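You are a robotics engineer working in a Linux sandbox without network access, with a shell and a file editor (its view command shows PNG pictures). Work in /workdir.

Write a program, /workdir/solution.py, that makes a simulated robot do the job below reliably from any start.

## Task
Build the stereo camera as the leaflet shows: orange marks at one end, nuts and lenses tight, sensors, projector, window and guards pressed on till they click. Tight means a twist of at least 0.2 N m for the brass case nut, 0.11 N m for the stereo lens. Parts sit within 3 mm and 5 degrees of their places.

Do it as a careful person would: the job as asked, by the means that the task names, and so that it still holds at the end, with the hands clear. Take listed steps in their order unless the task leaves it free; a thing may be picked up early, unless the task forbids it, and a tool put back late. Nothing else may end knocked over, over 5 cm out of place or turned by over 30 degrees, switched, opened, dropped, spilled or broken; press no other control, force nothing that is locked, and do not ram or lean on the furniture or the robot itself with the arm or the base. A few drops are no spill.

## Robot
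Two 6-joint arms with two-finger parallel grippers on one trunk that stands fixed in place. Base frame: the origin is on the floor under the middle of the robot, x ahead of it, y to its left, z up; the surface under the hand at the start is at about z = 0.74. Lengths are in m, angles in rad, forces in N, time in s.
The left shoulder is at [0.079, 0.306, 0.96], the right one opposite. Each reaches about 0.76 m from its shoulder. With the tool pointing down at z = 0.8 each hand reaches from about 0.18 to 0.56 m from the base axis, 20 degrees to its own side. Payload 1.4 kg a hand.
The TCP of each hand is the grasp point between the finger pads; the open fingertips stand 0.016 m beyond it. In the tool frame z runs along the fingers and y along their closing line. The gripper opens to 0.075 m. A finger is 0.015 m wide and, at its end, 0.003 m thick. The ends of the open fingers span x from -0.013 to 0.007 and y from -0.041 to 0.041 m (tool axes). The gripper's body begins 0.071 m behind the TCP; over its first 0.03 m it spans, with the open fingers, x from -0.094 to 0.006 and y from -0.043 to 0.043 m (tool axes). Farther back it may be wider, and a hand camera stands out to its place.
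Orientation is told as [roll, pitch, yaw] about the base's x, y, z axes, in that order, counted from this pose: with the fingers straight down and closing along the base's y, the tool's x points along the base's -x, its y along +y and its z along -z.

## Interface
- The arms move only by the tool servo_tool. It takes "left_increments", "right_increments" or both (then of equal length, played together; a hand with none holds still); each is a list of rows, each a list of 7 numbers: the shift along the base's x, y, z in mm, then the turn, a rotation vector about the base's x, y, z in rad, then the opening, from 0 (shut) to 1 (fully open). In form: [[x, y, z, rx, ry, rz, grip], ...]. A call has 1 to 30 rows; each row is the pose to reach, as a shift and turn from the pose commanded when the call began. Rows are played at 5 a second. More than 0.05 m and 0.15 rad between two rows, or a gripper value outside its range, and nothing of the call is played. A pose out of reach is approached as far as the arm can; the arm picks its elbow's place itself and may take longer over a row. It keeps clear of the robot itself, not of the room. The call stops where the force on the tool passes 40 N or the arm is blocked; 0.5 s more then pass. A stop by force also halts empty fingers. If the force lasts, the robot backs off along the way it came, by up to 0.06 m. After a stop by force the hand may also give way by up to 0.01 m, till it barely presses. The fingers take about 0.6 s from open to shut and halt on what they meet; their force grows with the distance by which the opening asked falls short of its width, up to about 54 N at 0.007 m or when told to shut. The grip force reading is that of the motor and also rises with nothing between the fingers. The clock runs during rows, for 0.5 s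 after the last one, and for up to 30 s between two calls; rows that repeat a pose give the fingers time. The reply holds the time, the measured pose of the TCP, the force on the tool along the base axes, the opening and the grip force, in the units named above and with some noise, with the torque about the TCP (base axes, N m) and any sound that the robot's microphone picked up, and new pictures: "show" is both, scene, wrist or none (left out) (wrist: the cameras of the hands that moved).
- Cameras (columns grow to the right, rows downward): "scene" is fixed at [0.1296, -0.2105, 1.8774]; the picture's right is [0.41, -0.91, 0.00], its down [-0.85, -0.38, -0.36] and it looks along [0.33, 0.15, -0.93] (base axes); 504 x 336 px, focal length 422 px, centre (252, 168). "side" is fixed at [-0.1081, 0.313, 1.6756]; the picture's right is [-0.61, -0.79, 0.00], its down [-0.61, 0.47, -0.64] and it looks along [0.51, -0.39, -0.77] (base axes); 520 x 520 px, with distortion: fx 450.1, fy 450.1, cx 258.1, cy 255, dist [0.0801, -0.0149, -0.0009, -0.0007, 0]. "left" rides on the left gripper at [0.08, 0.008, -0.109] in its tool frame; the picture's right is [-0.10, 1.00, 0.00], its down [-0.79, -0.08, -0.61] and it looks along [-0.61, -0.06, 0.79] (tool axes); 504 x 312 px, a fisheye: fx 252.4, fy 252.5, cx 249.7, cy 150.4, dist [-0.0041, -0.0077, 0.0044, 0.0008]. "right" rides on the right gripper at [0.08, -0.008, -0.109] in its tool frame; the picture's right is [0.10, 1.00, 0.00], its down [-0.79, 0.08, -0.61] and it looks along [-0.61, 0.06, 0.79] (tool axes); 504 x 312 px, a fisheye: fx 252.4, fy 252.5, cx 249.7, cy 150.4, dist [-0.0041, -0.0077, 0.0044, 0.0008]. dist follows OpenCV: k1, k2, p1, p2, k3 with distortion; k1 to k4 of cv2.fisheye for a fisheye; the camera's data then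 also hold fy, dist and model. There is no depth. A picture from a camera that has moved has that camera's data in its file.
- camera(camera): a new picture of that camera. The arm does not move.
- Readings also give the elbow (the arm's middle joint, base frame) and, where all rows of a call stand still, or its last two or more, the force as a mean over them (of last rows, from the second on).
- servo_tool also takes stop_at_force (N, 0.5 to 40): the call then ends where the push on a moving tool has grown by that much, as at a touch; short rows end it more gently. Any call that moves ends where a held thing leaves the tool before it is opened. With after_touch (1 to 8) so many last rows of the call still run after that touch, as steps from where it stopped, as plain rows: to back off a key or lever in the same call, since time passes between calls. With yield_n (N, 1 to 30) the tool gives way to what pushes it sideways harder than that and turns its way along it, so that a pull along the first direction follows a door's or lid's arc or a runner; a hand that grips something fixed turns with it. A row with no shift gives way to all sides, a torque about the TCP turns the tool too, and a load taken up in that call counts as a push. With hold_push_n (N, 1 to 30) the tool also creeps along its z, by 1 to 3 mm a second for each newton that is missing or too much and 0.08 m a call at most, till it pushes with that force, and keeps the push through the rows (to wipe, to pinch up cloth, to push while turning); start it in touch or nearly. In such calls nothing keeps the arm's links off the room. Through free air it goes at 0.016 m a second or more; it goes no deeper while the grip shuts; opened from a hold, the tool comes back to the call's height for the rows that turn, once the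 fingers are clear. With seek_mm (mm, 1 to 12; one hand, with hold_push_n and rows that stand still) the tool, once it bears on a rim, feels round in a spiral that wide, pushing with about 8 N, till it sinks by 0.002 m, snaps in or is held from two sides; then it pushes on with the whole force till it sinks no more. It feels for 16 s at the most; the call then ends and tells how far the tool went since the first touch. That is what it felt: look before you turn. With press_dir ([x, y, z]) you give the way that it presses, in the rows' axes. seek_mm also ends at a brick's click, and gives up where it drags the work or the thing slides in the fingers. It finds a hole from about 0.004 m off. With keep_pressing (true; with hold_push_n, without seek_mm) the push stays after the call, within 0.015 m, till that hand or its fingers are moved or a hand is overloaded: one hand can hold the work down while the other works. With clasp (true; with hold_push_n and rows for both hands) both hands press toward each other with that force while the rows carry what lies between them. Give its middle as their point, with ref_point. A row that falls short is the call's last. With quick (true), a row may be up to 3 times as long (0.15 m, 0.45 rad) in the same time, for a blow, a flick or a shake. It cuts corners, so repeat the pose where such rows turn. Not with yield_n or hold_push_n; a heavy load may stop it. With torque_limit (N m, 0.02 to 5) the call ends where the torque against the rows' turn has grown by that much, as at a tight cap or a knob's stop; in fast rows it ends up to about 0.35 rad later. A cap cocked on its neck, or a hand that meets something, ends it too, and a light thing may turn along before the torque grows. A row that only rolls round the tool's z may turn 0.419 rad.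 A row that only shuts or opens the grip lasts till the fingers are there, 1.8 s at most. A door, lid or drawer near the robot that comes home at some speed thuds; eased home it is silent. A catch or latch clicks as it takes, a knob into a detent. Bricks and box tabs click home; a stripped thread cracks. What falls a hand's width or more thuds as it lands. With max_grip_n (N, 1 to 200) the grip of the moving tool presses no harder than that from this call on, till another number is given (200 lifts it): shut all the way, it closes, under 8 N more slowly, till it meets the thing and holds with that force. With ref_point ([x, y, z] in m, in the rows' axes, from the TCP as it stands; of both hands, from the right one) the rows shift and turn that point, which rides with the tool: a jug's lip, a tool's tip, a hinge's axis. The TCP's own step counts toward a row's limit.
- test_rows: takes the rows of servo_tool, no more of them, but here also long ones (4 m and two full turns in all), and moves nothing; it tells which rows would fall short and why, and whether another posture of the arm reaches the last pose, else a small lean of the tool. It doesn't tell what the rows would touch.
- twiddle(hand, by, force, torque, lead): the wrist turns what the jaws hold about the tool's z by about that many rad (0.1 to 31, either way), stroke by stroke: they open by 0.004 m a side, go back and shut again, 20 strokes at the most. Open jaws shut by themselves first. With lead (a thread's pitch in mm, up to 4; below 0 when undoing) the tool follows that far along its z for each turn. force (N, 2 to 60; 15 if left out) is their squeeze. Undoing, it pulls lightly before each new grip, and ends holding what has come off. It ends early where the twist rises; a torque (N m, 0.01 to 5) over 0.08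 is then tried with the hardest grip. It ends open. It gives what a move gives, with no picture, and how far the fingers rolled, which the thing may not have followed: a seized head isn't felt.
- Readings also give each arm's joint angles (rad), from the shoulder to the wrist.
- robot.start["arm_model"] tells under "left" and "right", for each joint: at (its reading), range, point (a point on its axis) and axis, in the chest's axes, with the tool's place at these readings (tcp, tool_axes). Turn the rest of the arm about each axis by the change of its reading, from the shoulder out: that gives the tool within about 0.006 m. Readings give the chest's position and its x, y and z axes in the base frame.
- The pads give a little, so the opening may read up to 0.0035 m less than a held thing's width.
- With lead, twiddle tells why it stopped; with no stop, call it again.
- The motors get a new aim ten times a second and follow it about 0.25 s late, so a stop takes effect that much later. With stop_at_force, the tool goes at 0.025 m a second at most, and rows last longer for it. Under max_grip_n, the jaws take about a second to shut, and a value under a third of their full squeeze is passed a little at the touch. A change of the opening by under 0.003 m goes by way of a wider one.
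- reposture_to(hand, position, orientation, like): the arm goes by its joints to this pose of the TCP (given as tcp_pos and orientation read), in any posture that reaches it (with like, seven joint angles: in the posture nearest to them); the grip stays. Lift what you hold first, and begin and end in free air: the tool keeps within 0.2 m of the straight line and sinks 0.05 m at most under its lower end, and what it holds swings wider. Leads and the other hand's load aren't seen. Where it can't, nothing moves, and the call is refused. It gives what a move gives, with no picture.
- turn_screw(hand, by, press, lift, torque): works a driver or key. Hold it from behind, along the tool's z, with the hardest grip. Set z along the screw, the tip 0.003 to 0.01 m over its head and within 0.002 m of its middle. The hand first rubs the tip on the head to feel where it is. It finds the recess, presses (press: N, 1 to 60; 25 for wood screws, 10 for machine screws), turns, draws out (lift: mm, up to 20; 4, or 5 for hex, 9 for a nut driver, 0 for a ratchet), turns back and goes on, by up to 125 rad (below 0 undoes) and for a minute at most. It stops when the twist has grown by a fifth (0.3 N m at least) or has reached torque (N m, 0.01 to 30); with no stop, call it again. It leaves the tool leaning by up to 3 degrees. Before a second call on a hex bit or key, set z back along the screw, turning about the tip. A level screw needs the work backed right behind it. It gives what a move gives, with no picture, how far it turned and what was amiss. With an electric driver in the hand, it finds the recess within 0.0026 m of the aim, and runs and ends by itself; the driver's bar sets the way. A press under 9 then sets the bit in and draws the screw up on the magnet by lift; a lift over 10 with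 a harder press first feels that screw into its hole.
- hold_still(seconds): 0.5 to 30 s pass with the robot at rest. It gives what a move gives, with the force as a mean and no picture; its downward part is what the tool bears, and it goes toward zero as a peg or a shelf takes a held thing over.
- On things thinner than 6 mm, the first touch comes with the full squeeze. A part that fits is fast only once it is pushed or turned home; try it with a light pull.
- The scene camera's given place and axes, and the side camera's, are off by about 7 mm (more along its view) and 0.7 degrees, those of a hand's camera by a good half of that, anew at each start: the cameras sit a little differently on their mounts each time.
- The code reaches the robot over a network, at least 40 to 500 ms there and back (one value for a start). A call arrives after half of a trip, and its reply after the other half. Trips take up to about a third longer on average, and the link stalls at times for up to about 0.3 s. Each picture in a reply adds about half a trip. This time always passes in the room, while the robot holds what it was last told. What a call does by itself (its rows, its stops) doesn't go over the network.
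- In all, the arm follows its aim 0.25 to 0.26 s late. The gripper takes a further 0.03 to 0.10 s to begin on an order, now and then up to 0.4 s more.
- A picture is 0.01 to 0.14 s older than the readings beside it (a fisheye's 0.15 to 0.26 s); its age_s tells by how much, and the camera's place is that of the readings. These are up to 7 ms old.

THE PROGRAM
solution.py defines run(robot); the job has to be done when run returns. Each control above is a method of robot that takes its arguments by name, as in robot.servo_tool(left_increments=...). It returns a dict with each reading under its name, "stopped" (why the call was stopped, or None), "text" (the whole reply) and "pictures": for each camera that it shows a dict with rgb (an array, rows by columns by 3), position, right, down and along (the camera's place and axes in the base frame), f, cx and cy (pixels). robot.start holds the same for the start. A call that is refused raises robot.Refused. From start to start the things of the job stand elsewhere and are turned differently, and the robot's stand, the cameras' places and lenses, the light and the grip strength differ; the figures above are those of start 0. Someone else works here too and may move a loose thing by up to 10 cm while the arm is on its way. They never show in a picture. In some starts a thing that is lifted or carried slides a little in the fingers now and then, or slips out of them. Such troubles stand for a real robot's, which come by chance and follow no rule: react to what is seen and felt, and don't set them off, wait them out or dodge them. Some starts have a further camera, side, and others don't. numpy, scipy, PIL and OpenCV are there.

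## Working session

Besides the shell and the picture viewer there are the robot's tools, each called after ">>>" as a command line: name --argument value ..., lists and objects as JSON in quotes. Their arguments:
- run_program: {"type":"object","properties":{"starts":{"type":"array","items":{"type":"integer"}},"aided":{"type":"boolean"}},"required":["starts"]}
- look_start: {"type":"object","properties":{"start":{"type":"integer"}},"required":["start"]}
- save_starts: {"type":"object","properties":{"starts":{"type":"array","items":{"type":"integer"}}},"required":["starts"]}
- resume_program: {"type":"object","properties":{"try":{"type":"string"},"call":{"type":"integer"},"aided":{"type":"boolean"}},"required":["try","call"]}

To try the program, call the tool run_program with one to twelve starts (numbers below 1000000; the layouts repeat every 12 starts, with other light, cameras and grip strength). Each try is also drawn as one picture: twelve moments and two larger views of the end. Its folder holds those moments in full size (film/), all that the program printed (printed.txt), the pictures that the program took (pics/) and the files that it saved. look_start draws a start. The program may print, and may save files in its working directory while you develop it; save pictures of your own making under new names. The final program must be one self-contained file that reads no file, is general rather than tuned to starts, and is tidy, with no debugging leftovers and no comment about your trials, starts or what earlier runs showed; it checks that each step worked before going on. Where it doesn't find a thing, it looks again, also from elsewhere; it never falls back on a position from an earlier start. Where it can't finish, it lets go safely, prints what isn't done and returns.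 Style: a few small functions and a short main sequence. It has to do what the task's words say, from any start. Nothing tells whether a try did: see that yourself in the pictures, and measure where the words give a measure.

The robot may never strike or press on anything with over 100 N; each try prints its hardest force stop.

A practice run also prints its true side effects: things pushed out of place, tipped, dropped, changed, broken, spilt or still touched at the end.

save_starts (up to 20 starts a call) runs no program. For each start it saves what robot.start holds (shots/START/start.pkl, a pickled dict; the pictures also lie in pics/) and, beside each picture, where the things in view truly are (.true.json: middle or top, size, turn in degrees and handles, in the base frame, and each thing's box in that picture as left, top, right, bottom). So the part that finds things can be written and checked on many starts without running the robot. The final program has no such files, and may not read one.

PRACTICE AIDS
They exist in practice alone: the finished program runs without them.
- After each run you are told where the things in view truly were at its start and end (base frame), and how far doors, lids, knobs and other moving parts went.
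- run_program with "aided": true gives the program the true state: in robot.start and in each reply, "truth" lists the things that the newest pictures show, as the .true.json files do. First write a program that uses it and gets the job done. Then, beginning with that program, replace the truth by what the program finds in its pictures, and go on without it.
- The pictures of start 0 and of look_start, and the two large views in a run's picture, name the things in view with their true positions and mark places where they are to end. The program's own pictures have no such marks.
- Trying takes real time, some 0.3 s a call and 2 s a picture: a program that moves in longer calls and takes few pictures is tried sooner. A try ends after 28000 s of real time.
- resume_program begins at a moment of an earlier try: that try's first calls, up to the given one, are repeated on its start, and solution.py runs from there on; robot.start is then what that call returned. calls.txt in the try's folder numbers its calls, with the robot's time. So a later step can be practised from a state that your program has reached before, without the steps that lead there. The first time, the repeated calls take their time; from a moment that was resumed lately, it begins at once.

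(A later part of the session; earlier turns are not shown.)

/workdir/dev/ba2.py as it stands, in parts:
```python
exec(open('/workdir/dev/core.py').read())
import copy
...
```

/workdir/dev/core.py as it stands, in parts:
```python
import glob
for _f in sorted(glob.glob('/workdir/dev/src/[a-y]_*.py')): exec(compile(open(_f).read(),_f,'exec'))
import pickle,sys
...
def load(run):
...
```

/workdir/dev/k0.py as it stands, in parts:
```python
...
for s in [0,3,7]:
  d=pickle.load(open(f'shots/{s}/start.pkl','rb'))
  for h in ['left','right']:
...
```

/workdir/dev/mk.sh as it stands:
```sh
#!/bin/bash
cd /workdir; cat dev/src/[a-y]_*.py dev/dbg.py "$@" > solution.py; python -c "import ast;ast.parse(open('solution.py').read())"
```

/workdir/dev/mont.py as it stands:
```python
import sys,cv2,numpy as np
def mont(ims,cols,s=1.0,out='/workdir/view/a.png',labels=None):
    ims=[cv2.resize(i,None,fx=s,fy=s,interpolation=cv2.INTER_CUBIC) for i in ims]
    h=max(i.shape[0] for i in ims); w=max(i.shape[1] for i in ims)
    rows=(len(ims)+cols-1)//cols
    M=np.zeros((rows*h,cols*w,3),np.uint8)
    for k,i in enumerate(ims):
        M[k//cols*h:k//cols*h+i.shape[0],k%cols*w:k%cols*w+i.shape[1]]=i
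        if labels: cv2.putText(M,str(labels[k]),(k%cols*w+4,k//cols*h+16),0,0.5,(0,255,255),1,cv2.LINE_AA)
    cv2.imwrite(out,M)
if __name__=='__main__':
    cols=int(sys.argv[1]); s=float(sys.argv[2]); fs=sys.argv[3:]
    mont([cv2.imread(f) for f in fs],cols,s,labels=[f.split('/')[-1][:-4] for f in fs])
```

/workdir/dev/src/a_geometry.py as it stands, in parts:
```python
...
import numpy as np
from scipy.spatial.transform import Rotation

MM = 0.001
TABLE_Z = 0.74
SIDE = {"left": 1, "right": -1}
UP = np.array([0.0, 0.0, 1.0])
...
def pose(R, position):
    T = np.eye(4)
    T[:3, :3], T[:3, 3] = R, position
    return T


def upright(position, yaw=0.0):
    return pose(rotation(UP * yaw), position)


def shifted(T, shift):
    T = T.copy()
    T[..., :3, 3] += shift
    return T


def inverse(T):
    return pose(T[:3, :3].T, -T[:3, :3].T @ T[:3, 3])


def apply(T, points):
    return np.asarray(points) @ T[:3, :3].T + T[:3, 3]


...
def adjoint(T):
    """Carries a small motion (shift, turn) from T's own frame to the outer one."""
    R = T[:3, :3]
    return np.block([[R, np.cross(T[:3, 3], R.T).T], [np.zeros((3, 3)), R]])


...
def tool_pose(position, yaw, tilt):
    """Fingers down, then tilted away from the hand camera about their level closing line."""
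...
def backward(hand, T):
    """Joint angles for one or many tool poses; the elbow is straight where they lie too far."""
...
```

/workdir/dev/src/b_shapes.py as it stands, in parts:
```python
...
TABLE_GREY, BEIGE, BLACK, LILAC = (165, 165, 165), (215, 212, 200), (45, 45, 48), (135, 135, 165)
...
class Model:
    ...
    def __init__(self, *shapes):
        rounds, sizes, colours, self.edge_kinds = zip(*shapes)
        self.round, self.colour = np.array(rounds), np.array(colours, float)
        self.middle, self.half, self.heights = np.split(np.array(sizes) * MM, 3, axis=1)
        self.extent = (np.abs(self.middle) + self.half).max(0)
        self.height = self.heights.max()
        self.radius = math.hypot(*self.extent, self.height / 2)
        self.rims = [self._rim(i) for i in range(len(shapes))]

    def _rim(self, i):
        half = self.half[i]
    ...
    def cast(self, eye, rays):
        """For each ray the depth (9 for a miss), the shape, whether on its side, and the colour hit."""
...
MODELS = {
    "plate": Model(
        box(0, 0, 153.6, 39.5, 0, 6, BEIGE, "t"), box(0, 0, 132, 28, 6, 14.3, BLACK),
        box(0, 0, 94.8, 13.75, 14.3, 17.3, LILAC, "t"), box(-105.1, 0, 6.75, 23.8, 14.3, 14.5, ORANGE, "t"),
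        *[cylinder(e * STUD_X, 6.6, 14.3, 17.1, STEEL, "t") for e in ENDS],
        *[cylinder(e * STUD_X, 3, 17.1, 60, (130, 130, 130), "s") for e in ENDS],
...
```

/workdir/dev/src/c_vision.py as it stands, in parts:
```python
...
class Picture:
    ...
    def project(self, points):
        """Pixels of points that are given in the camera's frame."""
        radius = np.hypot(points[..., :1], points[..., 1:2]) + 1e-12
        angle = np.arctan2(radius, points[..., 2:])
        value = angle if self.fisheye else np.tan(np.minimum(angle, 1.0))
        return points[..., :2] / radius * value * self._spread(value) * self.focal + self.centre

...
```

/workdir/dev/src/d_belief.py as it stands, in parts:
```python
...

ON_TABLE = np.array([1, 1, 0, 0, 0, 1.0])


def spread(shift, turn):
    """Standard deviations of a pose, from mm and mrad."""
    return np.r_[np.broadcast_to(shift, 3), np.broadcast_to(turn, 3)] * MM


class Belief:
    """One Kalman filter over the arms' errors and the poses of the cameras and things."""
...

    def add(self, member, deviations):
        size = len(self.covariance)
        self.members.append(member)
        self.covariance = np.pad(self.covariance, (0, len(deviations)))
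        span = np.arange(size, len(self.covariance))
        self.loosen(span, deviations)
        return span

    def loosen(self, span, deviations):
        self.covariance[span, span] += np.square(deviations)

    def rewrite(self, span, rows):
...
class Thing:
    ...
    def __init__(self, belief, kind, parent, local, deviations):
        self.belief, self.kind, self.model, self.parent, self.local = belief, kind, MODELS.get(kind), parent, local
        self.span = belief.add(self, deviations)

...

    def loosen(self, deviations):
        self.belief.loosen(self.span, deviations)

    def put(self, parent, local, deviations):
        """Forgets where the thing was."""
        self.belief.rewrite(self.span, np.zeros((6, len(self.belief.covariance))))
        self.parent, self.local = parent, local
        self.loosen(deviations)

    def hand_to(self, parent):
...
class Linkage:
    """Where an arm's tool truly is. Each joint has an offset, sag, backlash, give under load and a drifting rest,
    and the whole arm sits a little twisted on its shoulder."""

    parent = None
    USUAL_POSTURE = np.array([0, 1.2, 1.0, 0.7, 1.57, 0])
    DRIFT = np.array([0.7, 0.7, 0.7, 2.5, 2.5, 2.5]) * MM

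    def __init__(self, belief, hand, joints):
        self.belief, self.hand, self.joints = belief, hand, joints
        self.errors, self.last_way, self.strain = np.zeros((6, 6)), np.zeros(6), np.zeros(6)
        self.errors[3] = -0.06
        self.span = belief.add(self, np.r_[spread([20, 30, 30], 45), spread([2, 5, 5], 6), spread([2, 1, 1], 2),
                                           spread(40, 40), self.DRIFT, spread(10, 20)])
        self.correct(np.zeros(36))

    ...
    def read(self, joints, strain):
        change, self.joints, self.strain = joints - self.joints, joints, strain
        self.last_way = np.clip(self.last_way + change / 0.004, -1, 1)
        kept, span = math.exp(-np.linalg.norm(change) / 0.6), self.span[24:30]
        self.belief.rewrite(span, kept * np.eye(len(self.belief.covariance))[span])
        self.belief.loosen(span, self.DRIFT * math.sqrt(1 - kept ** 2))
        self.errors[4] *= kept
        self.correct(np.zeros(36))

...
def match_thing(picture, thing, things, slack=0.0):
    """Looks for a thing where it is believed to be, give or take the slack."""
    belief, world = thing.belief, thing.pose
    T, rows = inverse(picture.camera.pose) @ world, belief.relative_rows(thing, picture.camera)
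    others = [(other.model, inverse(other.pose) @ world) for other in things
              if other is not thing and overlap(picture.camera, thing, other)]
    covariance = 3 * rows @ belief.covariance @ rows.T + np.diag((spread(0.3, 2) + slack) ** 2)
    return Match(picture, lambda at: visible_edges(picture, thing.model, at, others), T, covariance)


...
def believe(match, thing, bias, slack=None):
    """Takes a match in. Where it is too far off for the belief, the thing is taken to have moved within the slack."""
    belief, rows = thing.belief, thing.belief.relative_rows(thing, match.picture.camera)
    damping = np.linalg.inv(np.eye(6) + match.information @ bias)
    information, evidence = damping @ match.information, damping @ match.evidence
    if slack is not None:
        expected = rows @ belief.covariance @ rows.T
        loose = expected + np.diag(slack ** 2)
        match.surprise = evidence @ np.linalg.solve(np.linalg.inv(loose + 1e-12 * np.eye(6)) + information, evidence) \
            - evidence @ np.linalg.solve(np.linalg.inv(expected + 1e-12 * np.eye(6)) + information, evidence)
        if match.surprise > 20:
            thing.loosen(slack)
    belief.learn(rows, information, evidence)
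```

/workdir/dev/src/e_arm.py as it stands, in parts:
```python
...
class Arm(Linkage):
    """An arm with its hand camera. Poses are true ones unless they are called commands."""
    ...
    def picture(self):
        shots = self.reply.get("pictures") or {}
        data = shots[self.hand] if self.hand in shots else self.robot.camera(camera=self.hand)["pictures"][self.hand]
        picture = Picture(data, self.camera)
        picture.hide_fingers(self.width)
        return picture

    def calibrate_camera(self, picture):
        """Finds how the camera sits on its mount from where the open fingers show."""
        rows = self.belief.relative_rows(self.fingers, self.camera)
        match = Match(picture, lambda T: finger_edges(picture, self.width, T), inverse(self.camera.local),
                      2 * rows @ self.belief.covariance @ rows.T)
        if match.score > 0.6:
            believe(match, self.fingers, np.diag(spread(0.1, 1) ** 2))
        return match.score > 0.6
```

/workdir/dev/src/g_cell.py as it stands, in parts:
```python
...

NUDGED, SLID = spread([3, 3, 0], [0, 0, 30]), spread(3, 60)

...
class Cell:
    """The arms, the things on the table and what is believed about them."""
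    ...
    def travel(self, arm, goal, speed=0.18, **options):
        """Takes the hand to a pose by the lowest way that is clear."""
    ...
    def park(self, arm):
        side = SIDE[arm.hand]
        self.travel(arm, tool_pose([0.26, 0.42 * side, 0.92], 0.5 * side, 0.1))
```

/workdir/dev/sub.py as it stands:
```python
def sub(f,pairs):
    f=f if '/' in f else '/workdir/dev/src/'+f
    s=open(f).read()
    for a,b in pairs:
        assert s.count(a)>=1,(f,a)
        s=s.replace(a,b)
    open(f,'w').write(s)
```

```bash
cd /workdir; cp -r dev/src dev/src_v1; python - <<'E'
import sys; sys.path.insert(0,'dev')
from sub import sub
sub('a_geometry.py',[("from scipy.spatial.transform import Rotation","from scipy.linalg import block_diag\nfrom scipy.spatial import ConvexHull\nfrom scipy.spatial.transform import Rotation")])
sub('d_belief.py',[
('''ON_TABLE = np.array([1, 1, 0, 0, 0, 1.0])


def spread(shift, turn):
    """Standard deviations of a pose, from mm and mrad."""
    return np.r_[np.broadcast_to(shift, 3), np.broadcast_to(turn, 3)] * MM
''','''def spread(shift, turn, frame=np.eye(4)):
    """The covariance of a pose, from deviations in mm and mrad along and about the axes of a frame."""
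    root = adjoint(frame) * np.r_[np.broadcast_to(shift, 3), np.broadcast_to(turn, 3)] * MM
    return root @ root.T


def on_table(shift, turn, T):
    """The same for a thing that can only slide and turn on the table."""
    return spread([shift, shift, 0.05], [0.2, 0.2, turn], pose(T[:3, :3].T, np.zeros(3)))
'''),
('''    def add(self, member, deviations):''','''    def add(self, member, doubt):'''),
('np.pad(self.covariance, (0, len(deviations)))','block_diag(self.covariance, doubt)'),
('''        span = np.arange(size, len(self.covariance))
        self.loosen(span, deviations)
        return span

    def loosen(self, span, deviations):
        self.covariance[span, span] += np.square(deviations)
''','''        return np.arange(size, len(self.covariance))

    def loosen(self, span, doubt):
        self.covariance[np.ix_(span, span)] += doubt
'''),
('deviations):\n        self.belief, self.kind','doubt):\n        self.belief, self.kind'),
('belief.add(self, deviations)','belief.add(self, doubt)'),
('''    def loosen(self, deviations):
        self.belief.loosen(self.span, deviations)

    def put(self, parent, local, deviations):''','''    def loosen(self, doubt):
        self.belief.loosen(self.span, doubt)

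    def put(self, parent, local, doubt):'''),
('        self.loosen(deviations)\n','        self.loosen(doubt)\n'),
('DRIFT = np.array([0.7, 0.7, 0.7, 2.5, 2.5, 2.5]) * MM','DRIFT = spread(0.7, 2.5)'),
('''np.r_[spread([20, 30, 30], 45), spread([2, 5, 5], 6), spread([2, 1, 1], 2),
                                           spread(40, 40), self.DRIFT, spread(10, 20)])''','''block_diag(spread([20, 30, 30], 45), spread([2, 5, 5], 6), spread([2, 1, 1], 2),
                                                spread(40, 40), self.DRIFT, spread(10, 20)))'''),
('self.DRIFT * math.sqrt(1 - kept ** 2)','self.DRIFT * (1 - kept ** 2)'),
('np.diag((spread(0.3, 2) + slack) ** 2)','spread(0.3, 2) + slack'),
('np.diag(slack ** 2)','slack'),
])
sub('e_arm.py',[('np.diag(spread(0.1, 1) ** 2)','spread(0.1, 1)')])
E
cat > dev/src/e_find.py <<'E'


# ---------------------------------------------------------------- finding things anew

WORK_AREA = np.array([[0.24, -0.6], [0.82, 0.6]])
LONG_KINDS = ("plate", "shell", "board")
Sighting = collections.namedtuple("Sighting", "quality kind pose")


def correlate(image, template):
    return cv2.matchTemplate(image.astype(np.float32), template.astype(np.float32), cv2.TM_CCORR)


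def explained(seen, valid, drawn, least_shown):
    """For each place of a drawing on an image, which share of the image's difference from the table it explains."""
    weight = (drawn ** 2).sum(-1)
    around = cv2.dilate((weight > 0).astype(np.uint8), np.ones((7, 7)))
    shown = correlate(valid, weight)
    share = (2 * correlate(seen, drawn) - shown) / (correlate((seen ** 2).sum(-1), around) + 0.05 * weight.sum())
    return np.where(shown > least_shown * weight.sum(), share, -1)


class TableView:
    """A picture as its difference from the bare table, with the light evened out."""

    def __init__(self, picture):
        self.picture, self.camera = picture, picture.camera.pose
        rows, columns = picture.hidden.shape
        self.rays = picture.rays(np.stack(np.meshgrid(np.arange(columns), np.arange(rows)), -1)) @ self.camera[:3, :3].T
        spots = self.spots(self.rays, 0)
        self.near = ((spots > WORK_AREA[0]) & (spots < WORK_AREA[1])).all(-1) & (self.rays[..., 2] < -0.45) & (picture.hidden == 0)
        rgb = cv2.GaussianBlur(picture.rgb.astype(np.float32), (0, 0), 0.6) + 1
        table = np.median(rgb[self.near], axis=0) if self.near.any() else np.array(TABLE_GREY)
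        for tolerance, blur in ((0.3, 30), (0.2, 15), (0.12, 10)):
            alike = (np.abs(rgb / table - 1).max(-1, keepdims=True) < tolerance) * np.ones(3, np.float32)
            table = (cv2.GaussianBlur(rgb * alike, (0, 0), blur) + 0.01 * table) / (cv2.GaussianBlur(alike, (0, 0), blur) + 0.01)
        self.valid = picture.hidden == 0
        self.seen = (np.minimum(rgb / table, 1.35) - 1) * TABLE_GREY * self.valid[..., None]

    def spots(self, rays, height):
        """Where rays meet the level plane at this height over the table."""
        return self.camera[:2, 3] + rays[..., :2] * (TABLE_Z + height - self.camera[2, 3]) / np.minimum(rays[..., 2:], -1e-6)

    def fit_small(self, kind, resting, pixel, reach):
        """The best place near a pixel for a small thing, which rests as given over the table's origin."""
        model = MODELS[kind]
        middle = apply(resting, UP * model.height / 2)
        T = shifted(resting, np.r_[self.spots(self.rays[pixel[::-1]], middle[2]) - middle[:2], TABLE_Z])
        outline = self.picture.project(apply(inverse(self.camera) @ T, model.outline))
        (x0, y0), (x1, y1) = np.maximum(outline.min(0) - 3, 0).astype(int), (outline.max(0) + 5).astype(int)
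        rays = self.rays[y0:y1, x0:x1]
        drawn = model.cast(apply(inverse(T), self.camera[:3, 3]), rays.reshape(-1, 3) @ T[:3, :3])[3] - TABLE_GREY
        window = np.s_[max(y0 - reach, 0):y1 + reach, max(x0 - reach, 0):x1 + reach]
        shares = explained(self.seen[window], self.valid[window], drawn.reshape(rays.shape), 0.8)
        y, x = np.unravel_index(shares.argmax(), shares.shape) + np.array([window[0].start - y0, window[1].start - x0])
        moved = self.spots(self.picture.rays([pixel, np.add(pixel, [x, y])]) @ self.camera[:3, :3].T, middle[2])
        return Sighting(shares.max(), kind, shifted(T, np.r_[moved[1] - moved[0], 0]))

    def small_sightings(self, restings, step=20):
        odd = cv2.blur((np.abs(self.seen).max(-1) > 40) * self.near * 1.0, (step + 1, step + 1))[step // 2::step, step // 2::step]
        pixels = [(x * step + step // 2, y * step + step // 2) for y, x in np.argwhere(odd > 0.02)]
        return [self.fit_small(kind, resting, pixel, step // 2 + 2) for kind, resting in restings for pixel in pixels]

    def long_sighting(self, kind, step=0.003):
        """The best place and turn for a long thing, sought in the picture as seen from straight above."""
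        model = MODELS[kind]
        grid = np.stack(np.meshgrid(*map(np.arange, WORK_AREA[0] - 0.1, WORK_AREA[1] + 0.1, [step] * 2), indexing="ij"), -1)
        points = np.dstack([grid, np.full(grid.shape[:2], TABLE_Z + model.heights[model.half[:, 0] > 0.1, 1].max())])
        pixels = self.picture.project(apply(inverse(self.camera), points)).astype(np.float32)
        valid = cv2.remap(self.near.astype(np.float32), pixels, None, cv2.INTER_NEAREST)
        seen = cv2.remap(self.seen.astype(np.float32), pixels, None, cv2.INTER_LINEAR) * valid[..., None]
        half = int(model.radius / step) + 3
        rays = np.stack(np.meshgrid(*[np.arange(-half, half + 1) * step] * 2, [-5], indexing="ij"), -1).reshape(-1, 3)
        drawn = (model.cast(5 * UP, rays)[3] - TABLE_GREY).reshape(2 * half + 1, -1, 3)
        sightings = []
        for yaw in range(0, 360, 5):
            turned = cv2.warpAffine(drawn, cv2.getRotationMatrix2D((half, half), yaw, 1), drawn.shape[:2])
            shares = explained(seen, valid, turned, 0.7)
            place = grid[half:, half:][np.unravel_index(shares.argmax(), shares.shape)]
            sightings.append(Sighting(shares.max(), kind, upright([*place, TABLE_Z], math.radians(yaw))))
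        return max(sightings, key=lambda sighting: sighting.quality)
E
python - <<'E'
import sys; sys.path.insert(0,'/workdir/dev')
from sub import sub
sub('b_shapes.py',[("        self.rims = [self._rim(i) for i in range(len(shapes))]\n","""        self.rims = [self._rim(i) for i in range(len(shapes))]
        self.outline = np.array([[*point, z] for (rim, _), heights in zip(self.rims, self.heights) for point in rim[::4] for z in heights])
""")])
E
cat > dev/t21.py <<'E'
exec(open('/workdir/dev/core.py').read())
import json,time
def truths(s,h):
    d=json.load(open(f'shots/{s}/pics/000_{h}.true.json'));return d if isinstance(d,list) else d['things']
SMALL=[(k,upright([0,0,0],y)) for k in MODELS if k not in LONG_KINDS for y in ((0,.52,1.05) if k=='sensor' else (0,))]
ims=[];stats={}
for s in range(int(sys.argv[1]),int(sys.argv[2])):
    class R: start=pickle.load(open(f'shots/{s}/start.pkl','rb'))
    B=Belief()
    for h in SIDE:
        arm=Arm(R,B,h);p=arm.picture();arm.calibrate_camera(p);t0=time.time();V=TableView(p);t1=time.time();S=V.small_sightings(SMALL);t2=time.time();S+=[V.long_sighting(k) for k in LONG_KINDS];t3=time.time()
        keep=[]
        for g in sorted(S,key=lambda g:-g.quality):
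            if g.quality>.25 and all(np.linalg.norm(g.pose[:2,3]-o.pose[:2,3])>.025 for o in keep): keep.append(g)
        im=cv2.resize(np.clip(V.seen+TABLE_GREY,0,255).astype(np.uint8)[...,::-1],None,fx=1.5,fy=1.5);out=[]
        for g in keep:
            u=p.project(apply(inverse(V.camera)@g.pose,UP*MODELS[g.kind].height/2));o=p.project(apply(inverse(V.camera)@g.pose,MODELS[g.kind].outline))
            ok=[t for t in truths(s,h) if 'box' in t and t['box'][0]-3<=u[0]<=t['box'][2]+3 and t['box'][1]-3<=u[1]<=t['box'][3]+3];good=any(t['name'].endswith(g.kind) for t in ok)
            stats.setdefault((g.kind,good),[]).append(g.quality)
            cv2.polylines(im,[cv2.convexHull((o*1.5).astype(np.int32))],True,(0,255,0) if good else (0,0,255));cv2.putText(im,f'{g.kind[:3]}{g.quality:.2f}',tuple((u*1.5+[8,-8]).astype(int)),0,.45,(255,255,0))
        ims.append(im)
print(t1-t0,t2-t1,t3-t2)
for k in sorted(stats): print(k,len(stats[k]),np.percentile(stats[k],[0,10,50,90,100]))
mont(ims[:8],2)
E
python dev/t21.py 0 4
```

```text
0.1345229148864746 1.0268442630767822 2.886786460876465
('board', False) 5 [0.4  0.46 0.57 0.63 0.64]
('guard', False) 93 [0.27 0.32 0.48 0.6  0.7 ]
('guard', True) 12 [0.39 0.54 0.74 0.8  0.81]
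('lens', False) 70 [0.27 0.43 0.55 0.61 0.66]
('lens', True) 12 [0.61 0.72 0.83 0.84 0.84]
('nut', False) 4 [0.28 0.28 0.29 0.35 0.38]
('nut', True) 10 [0.54 0.58 0.63 0.67 0.68]
('projector', False) 1 [0.25 0.25 0.25 0.25 0.25]
('projector', True) 5 [0.72 0.73 0.77 0.8  0.8 ]
('sensor', False) 27 [0.26 0.34 0.44 0.58 0.61]
('sensor', True) 6 [0.66 0.66 0.72 0.73 0.74]
('shell', False) 1 [0.3 0.3 0.3 0.3 0.3]
('shell', True) 3 [0.25 0.3  0.51 0.65 0.69]
('spacer', True) 6 [0.28 0.29 0.3  0.37 0.41]
('window', False) 94 [0.28 0.37 0.47 0.56 0.76]
('window', True) 7 [0.65 0.68 0.73 0.77 0.77]
```

View /workdir/view/a.png

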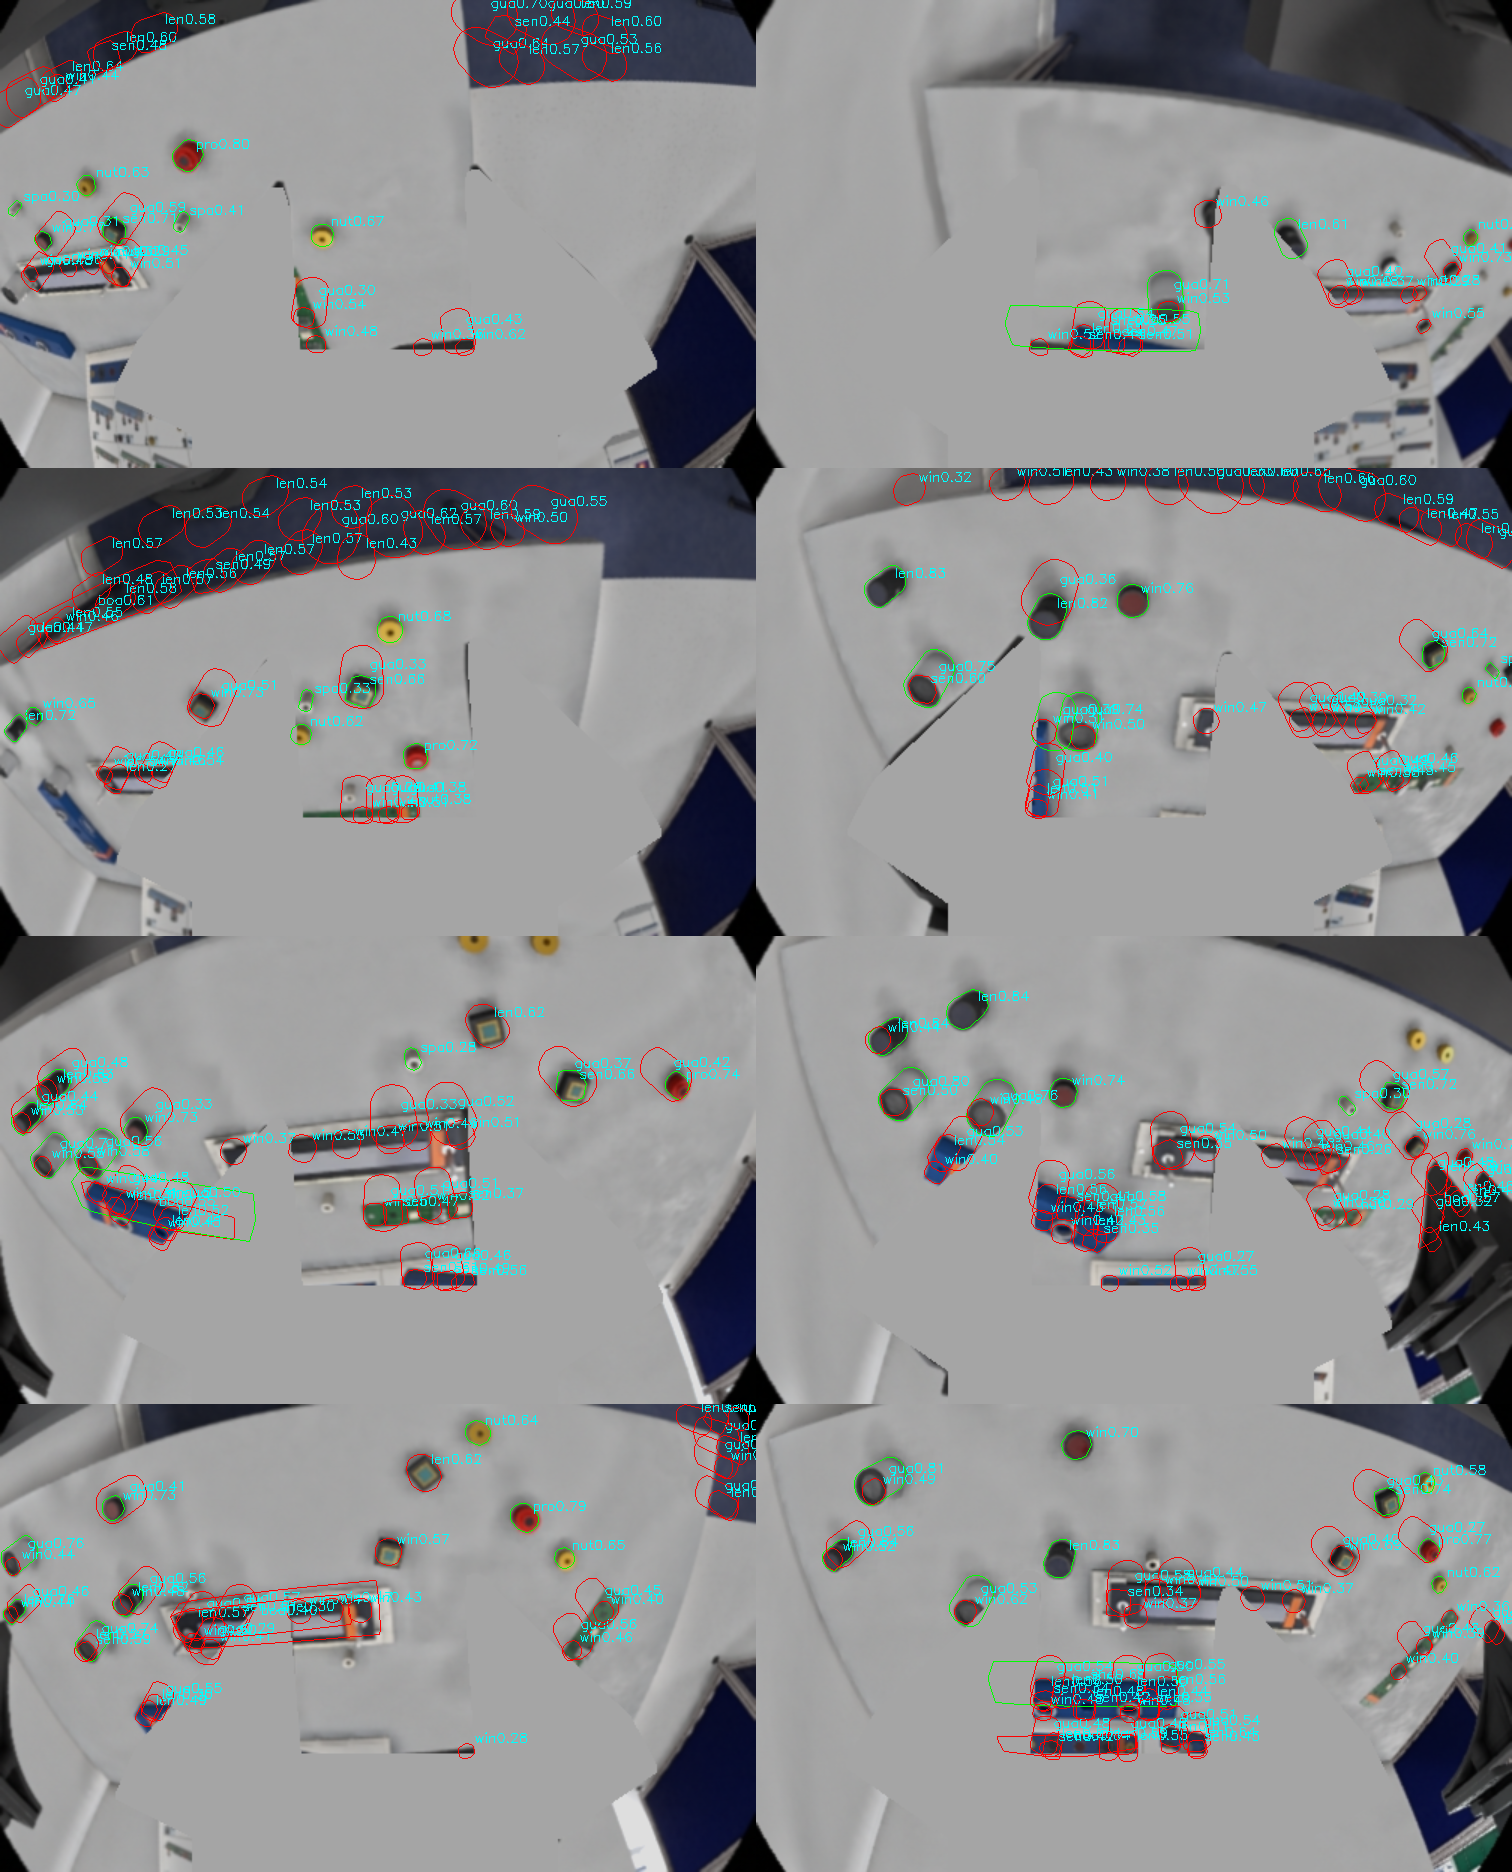

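```bash
cd /workdir; python - <<'E'
import sys; sys.path.insert(0,'dev')
from sub import sub
sub('g_cell.py',[("NUDGED, SLID = spread([3, 3, 0], [0, 0, 30]), spread(3, 60)","NUDGED, SLID = spread([3, 3, 0], [0, 0, 30]), spread(3, 60)")])
E
cat > dev/e8.py <<'E'
def experiment(rec):
    cell = rec.cell = Cell(rec)
    for arm in cell.arms: print('cal', arm.calibrate_camera(arm.picture()))
    for arm in sorted(cell.arms, key=lambda a: -SIDE[a.hand] * a.pose[1, 3]): cell.park(arm)
    for arm in cell.arms:
        s = SIDE[arm.hand]
        for x, y, z, yaw, tilt in ((.35, .38, .94, 0, -.05), (.45, .38, .94, 0, .35), (.45, .17, .94, -.2, .35), (.35, .17, .94, -.2, -.05), (.35, -.02, .94, -.4, -.05), (.44, 0, .94, -.4, .35)):
            T = tool_pose([x, y * s, z], yaw * s, tilt); cell.travel(arm, T, rest=3, look=True)
        cell.park(arm)
E
dev/mk.sh dev/e8.py; python - <<'E'
exec(open('/workdir/dev/core.py').read())
for x, y, z, yaw, tilt in ((.35, .38, .94, 0, -.05), (.45, .38, .94, 0, .35), (.45, .17, .94, -.2, .35), (.35, .17, .94, -.2, -.05), (.35, -.02, .94, -.4, -.05), (.44, 0, .94, -.4, .35)): print(backward('left',tool_pose([x,y,z],yaw,tilt)))
E
```

```text
[-0.23  0.33  1.61  1.25  1.58 -0.23]
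[-0.21  0.34  1.59  0.88  1.5  -0.2 ]
[0.33 0.39 1.52 0.89 1.61 0.12]
[0.39 0.4  1.52 1.28 1.56 0.19]
[0.79 1.   0.5  1.68 1.55 0.39]
[0.68 0.72 1.01 1.08 1.66 0.26]
```

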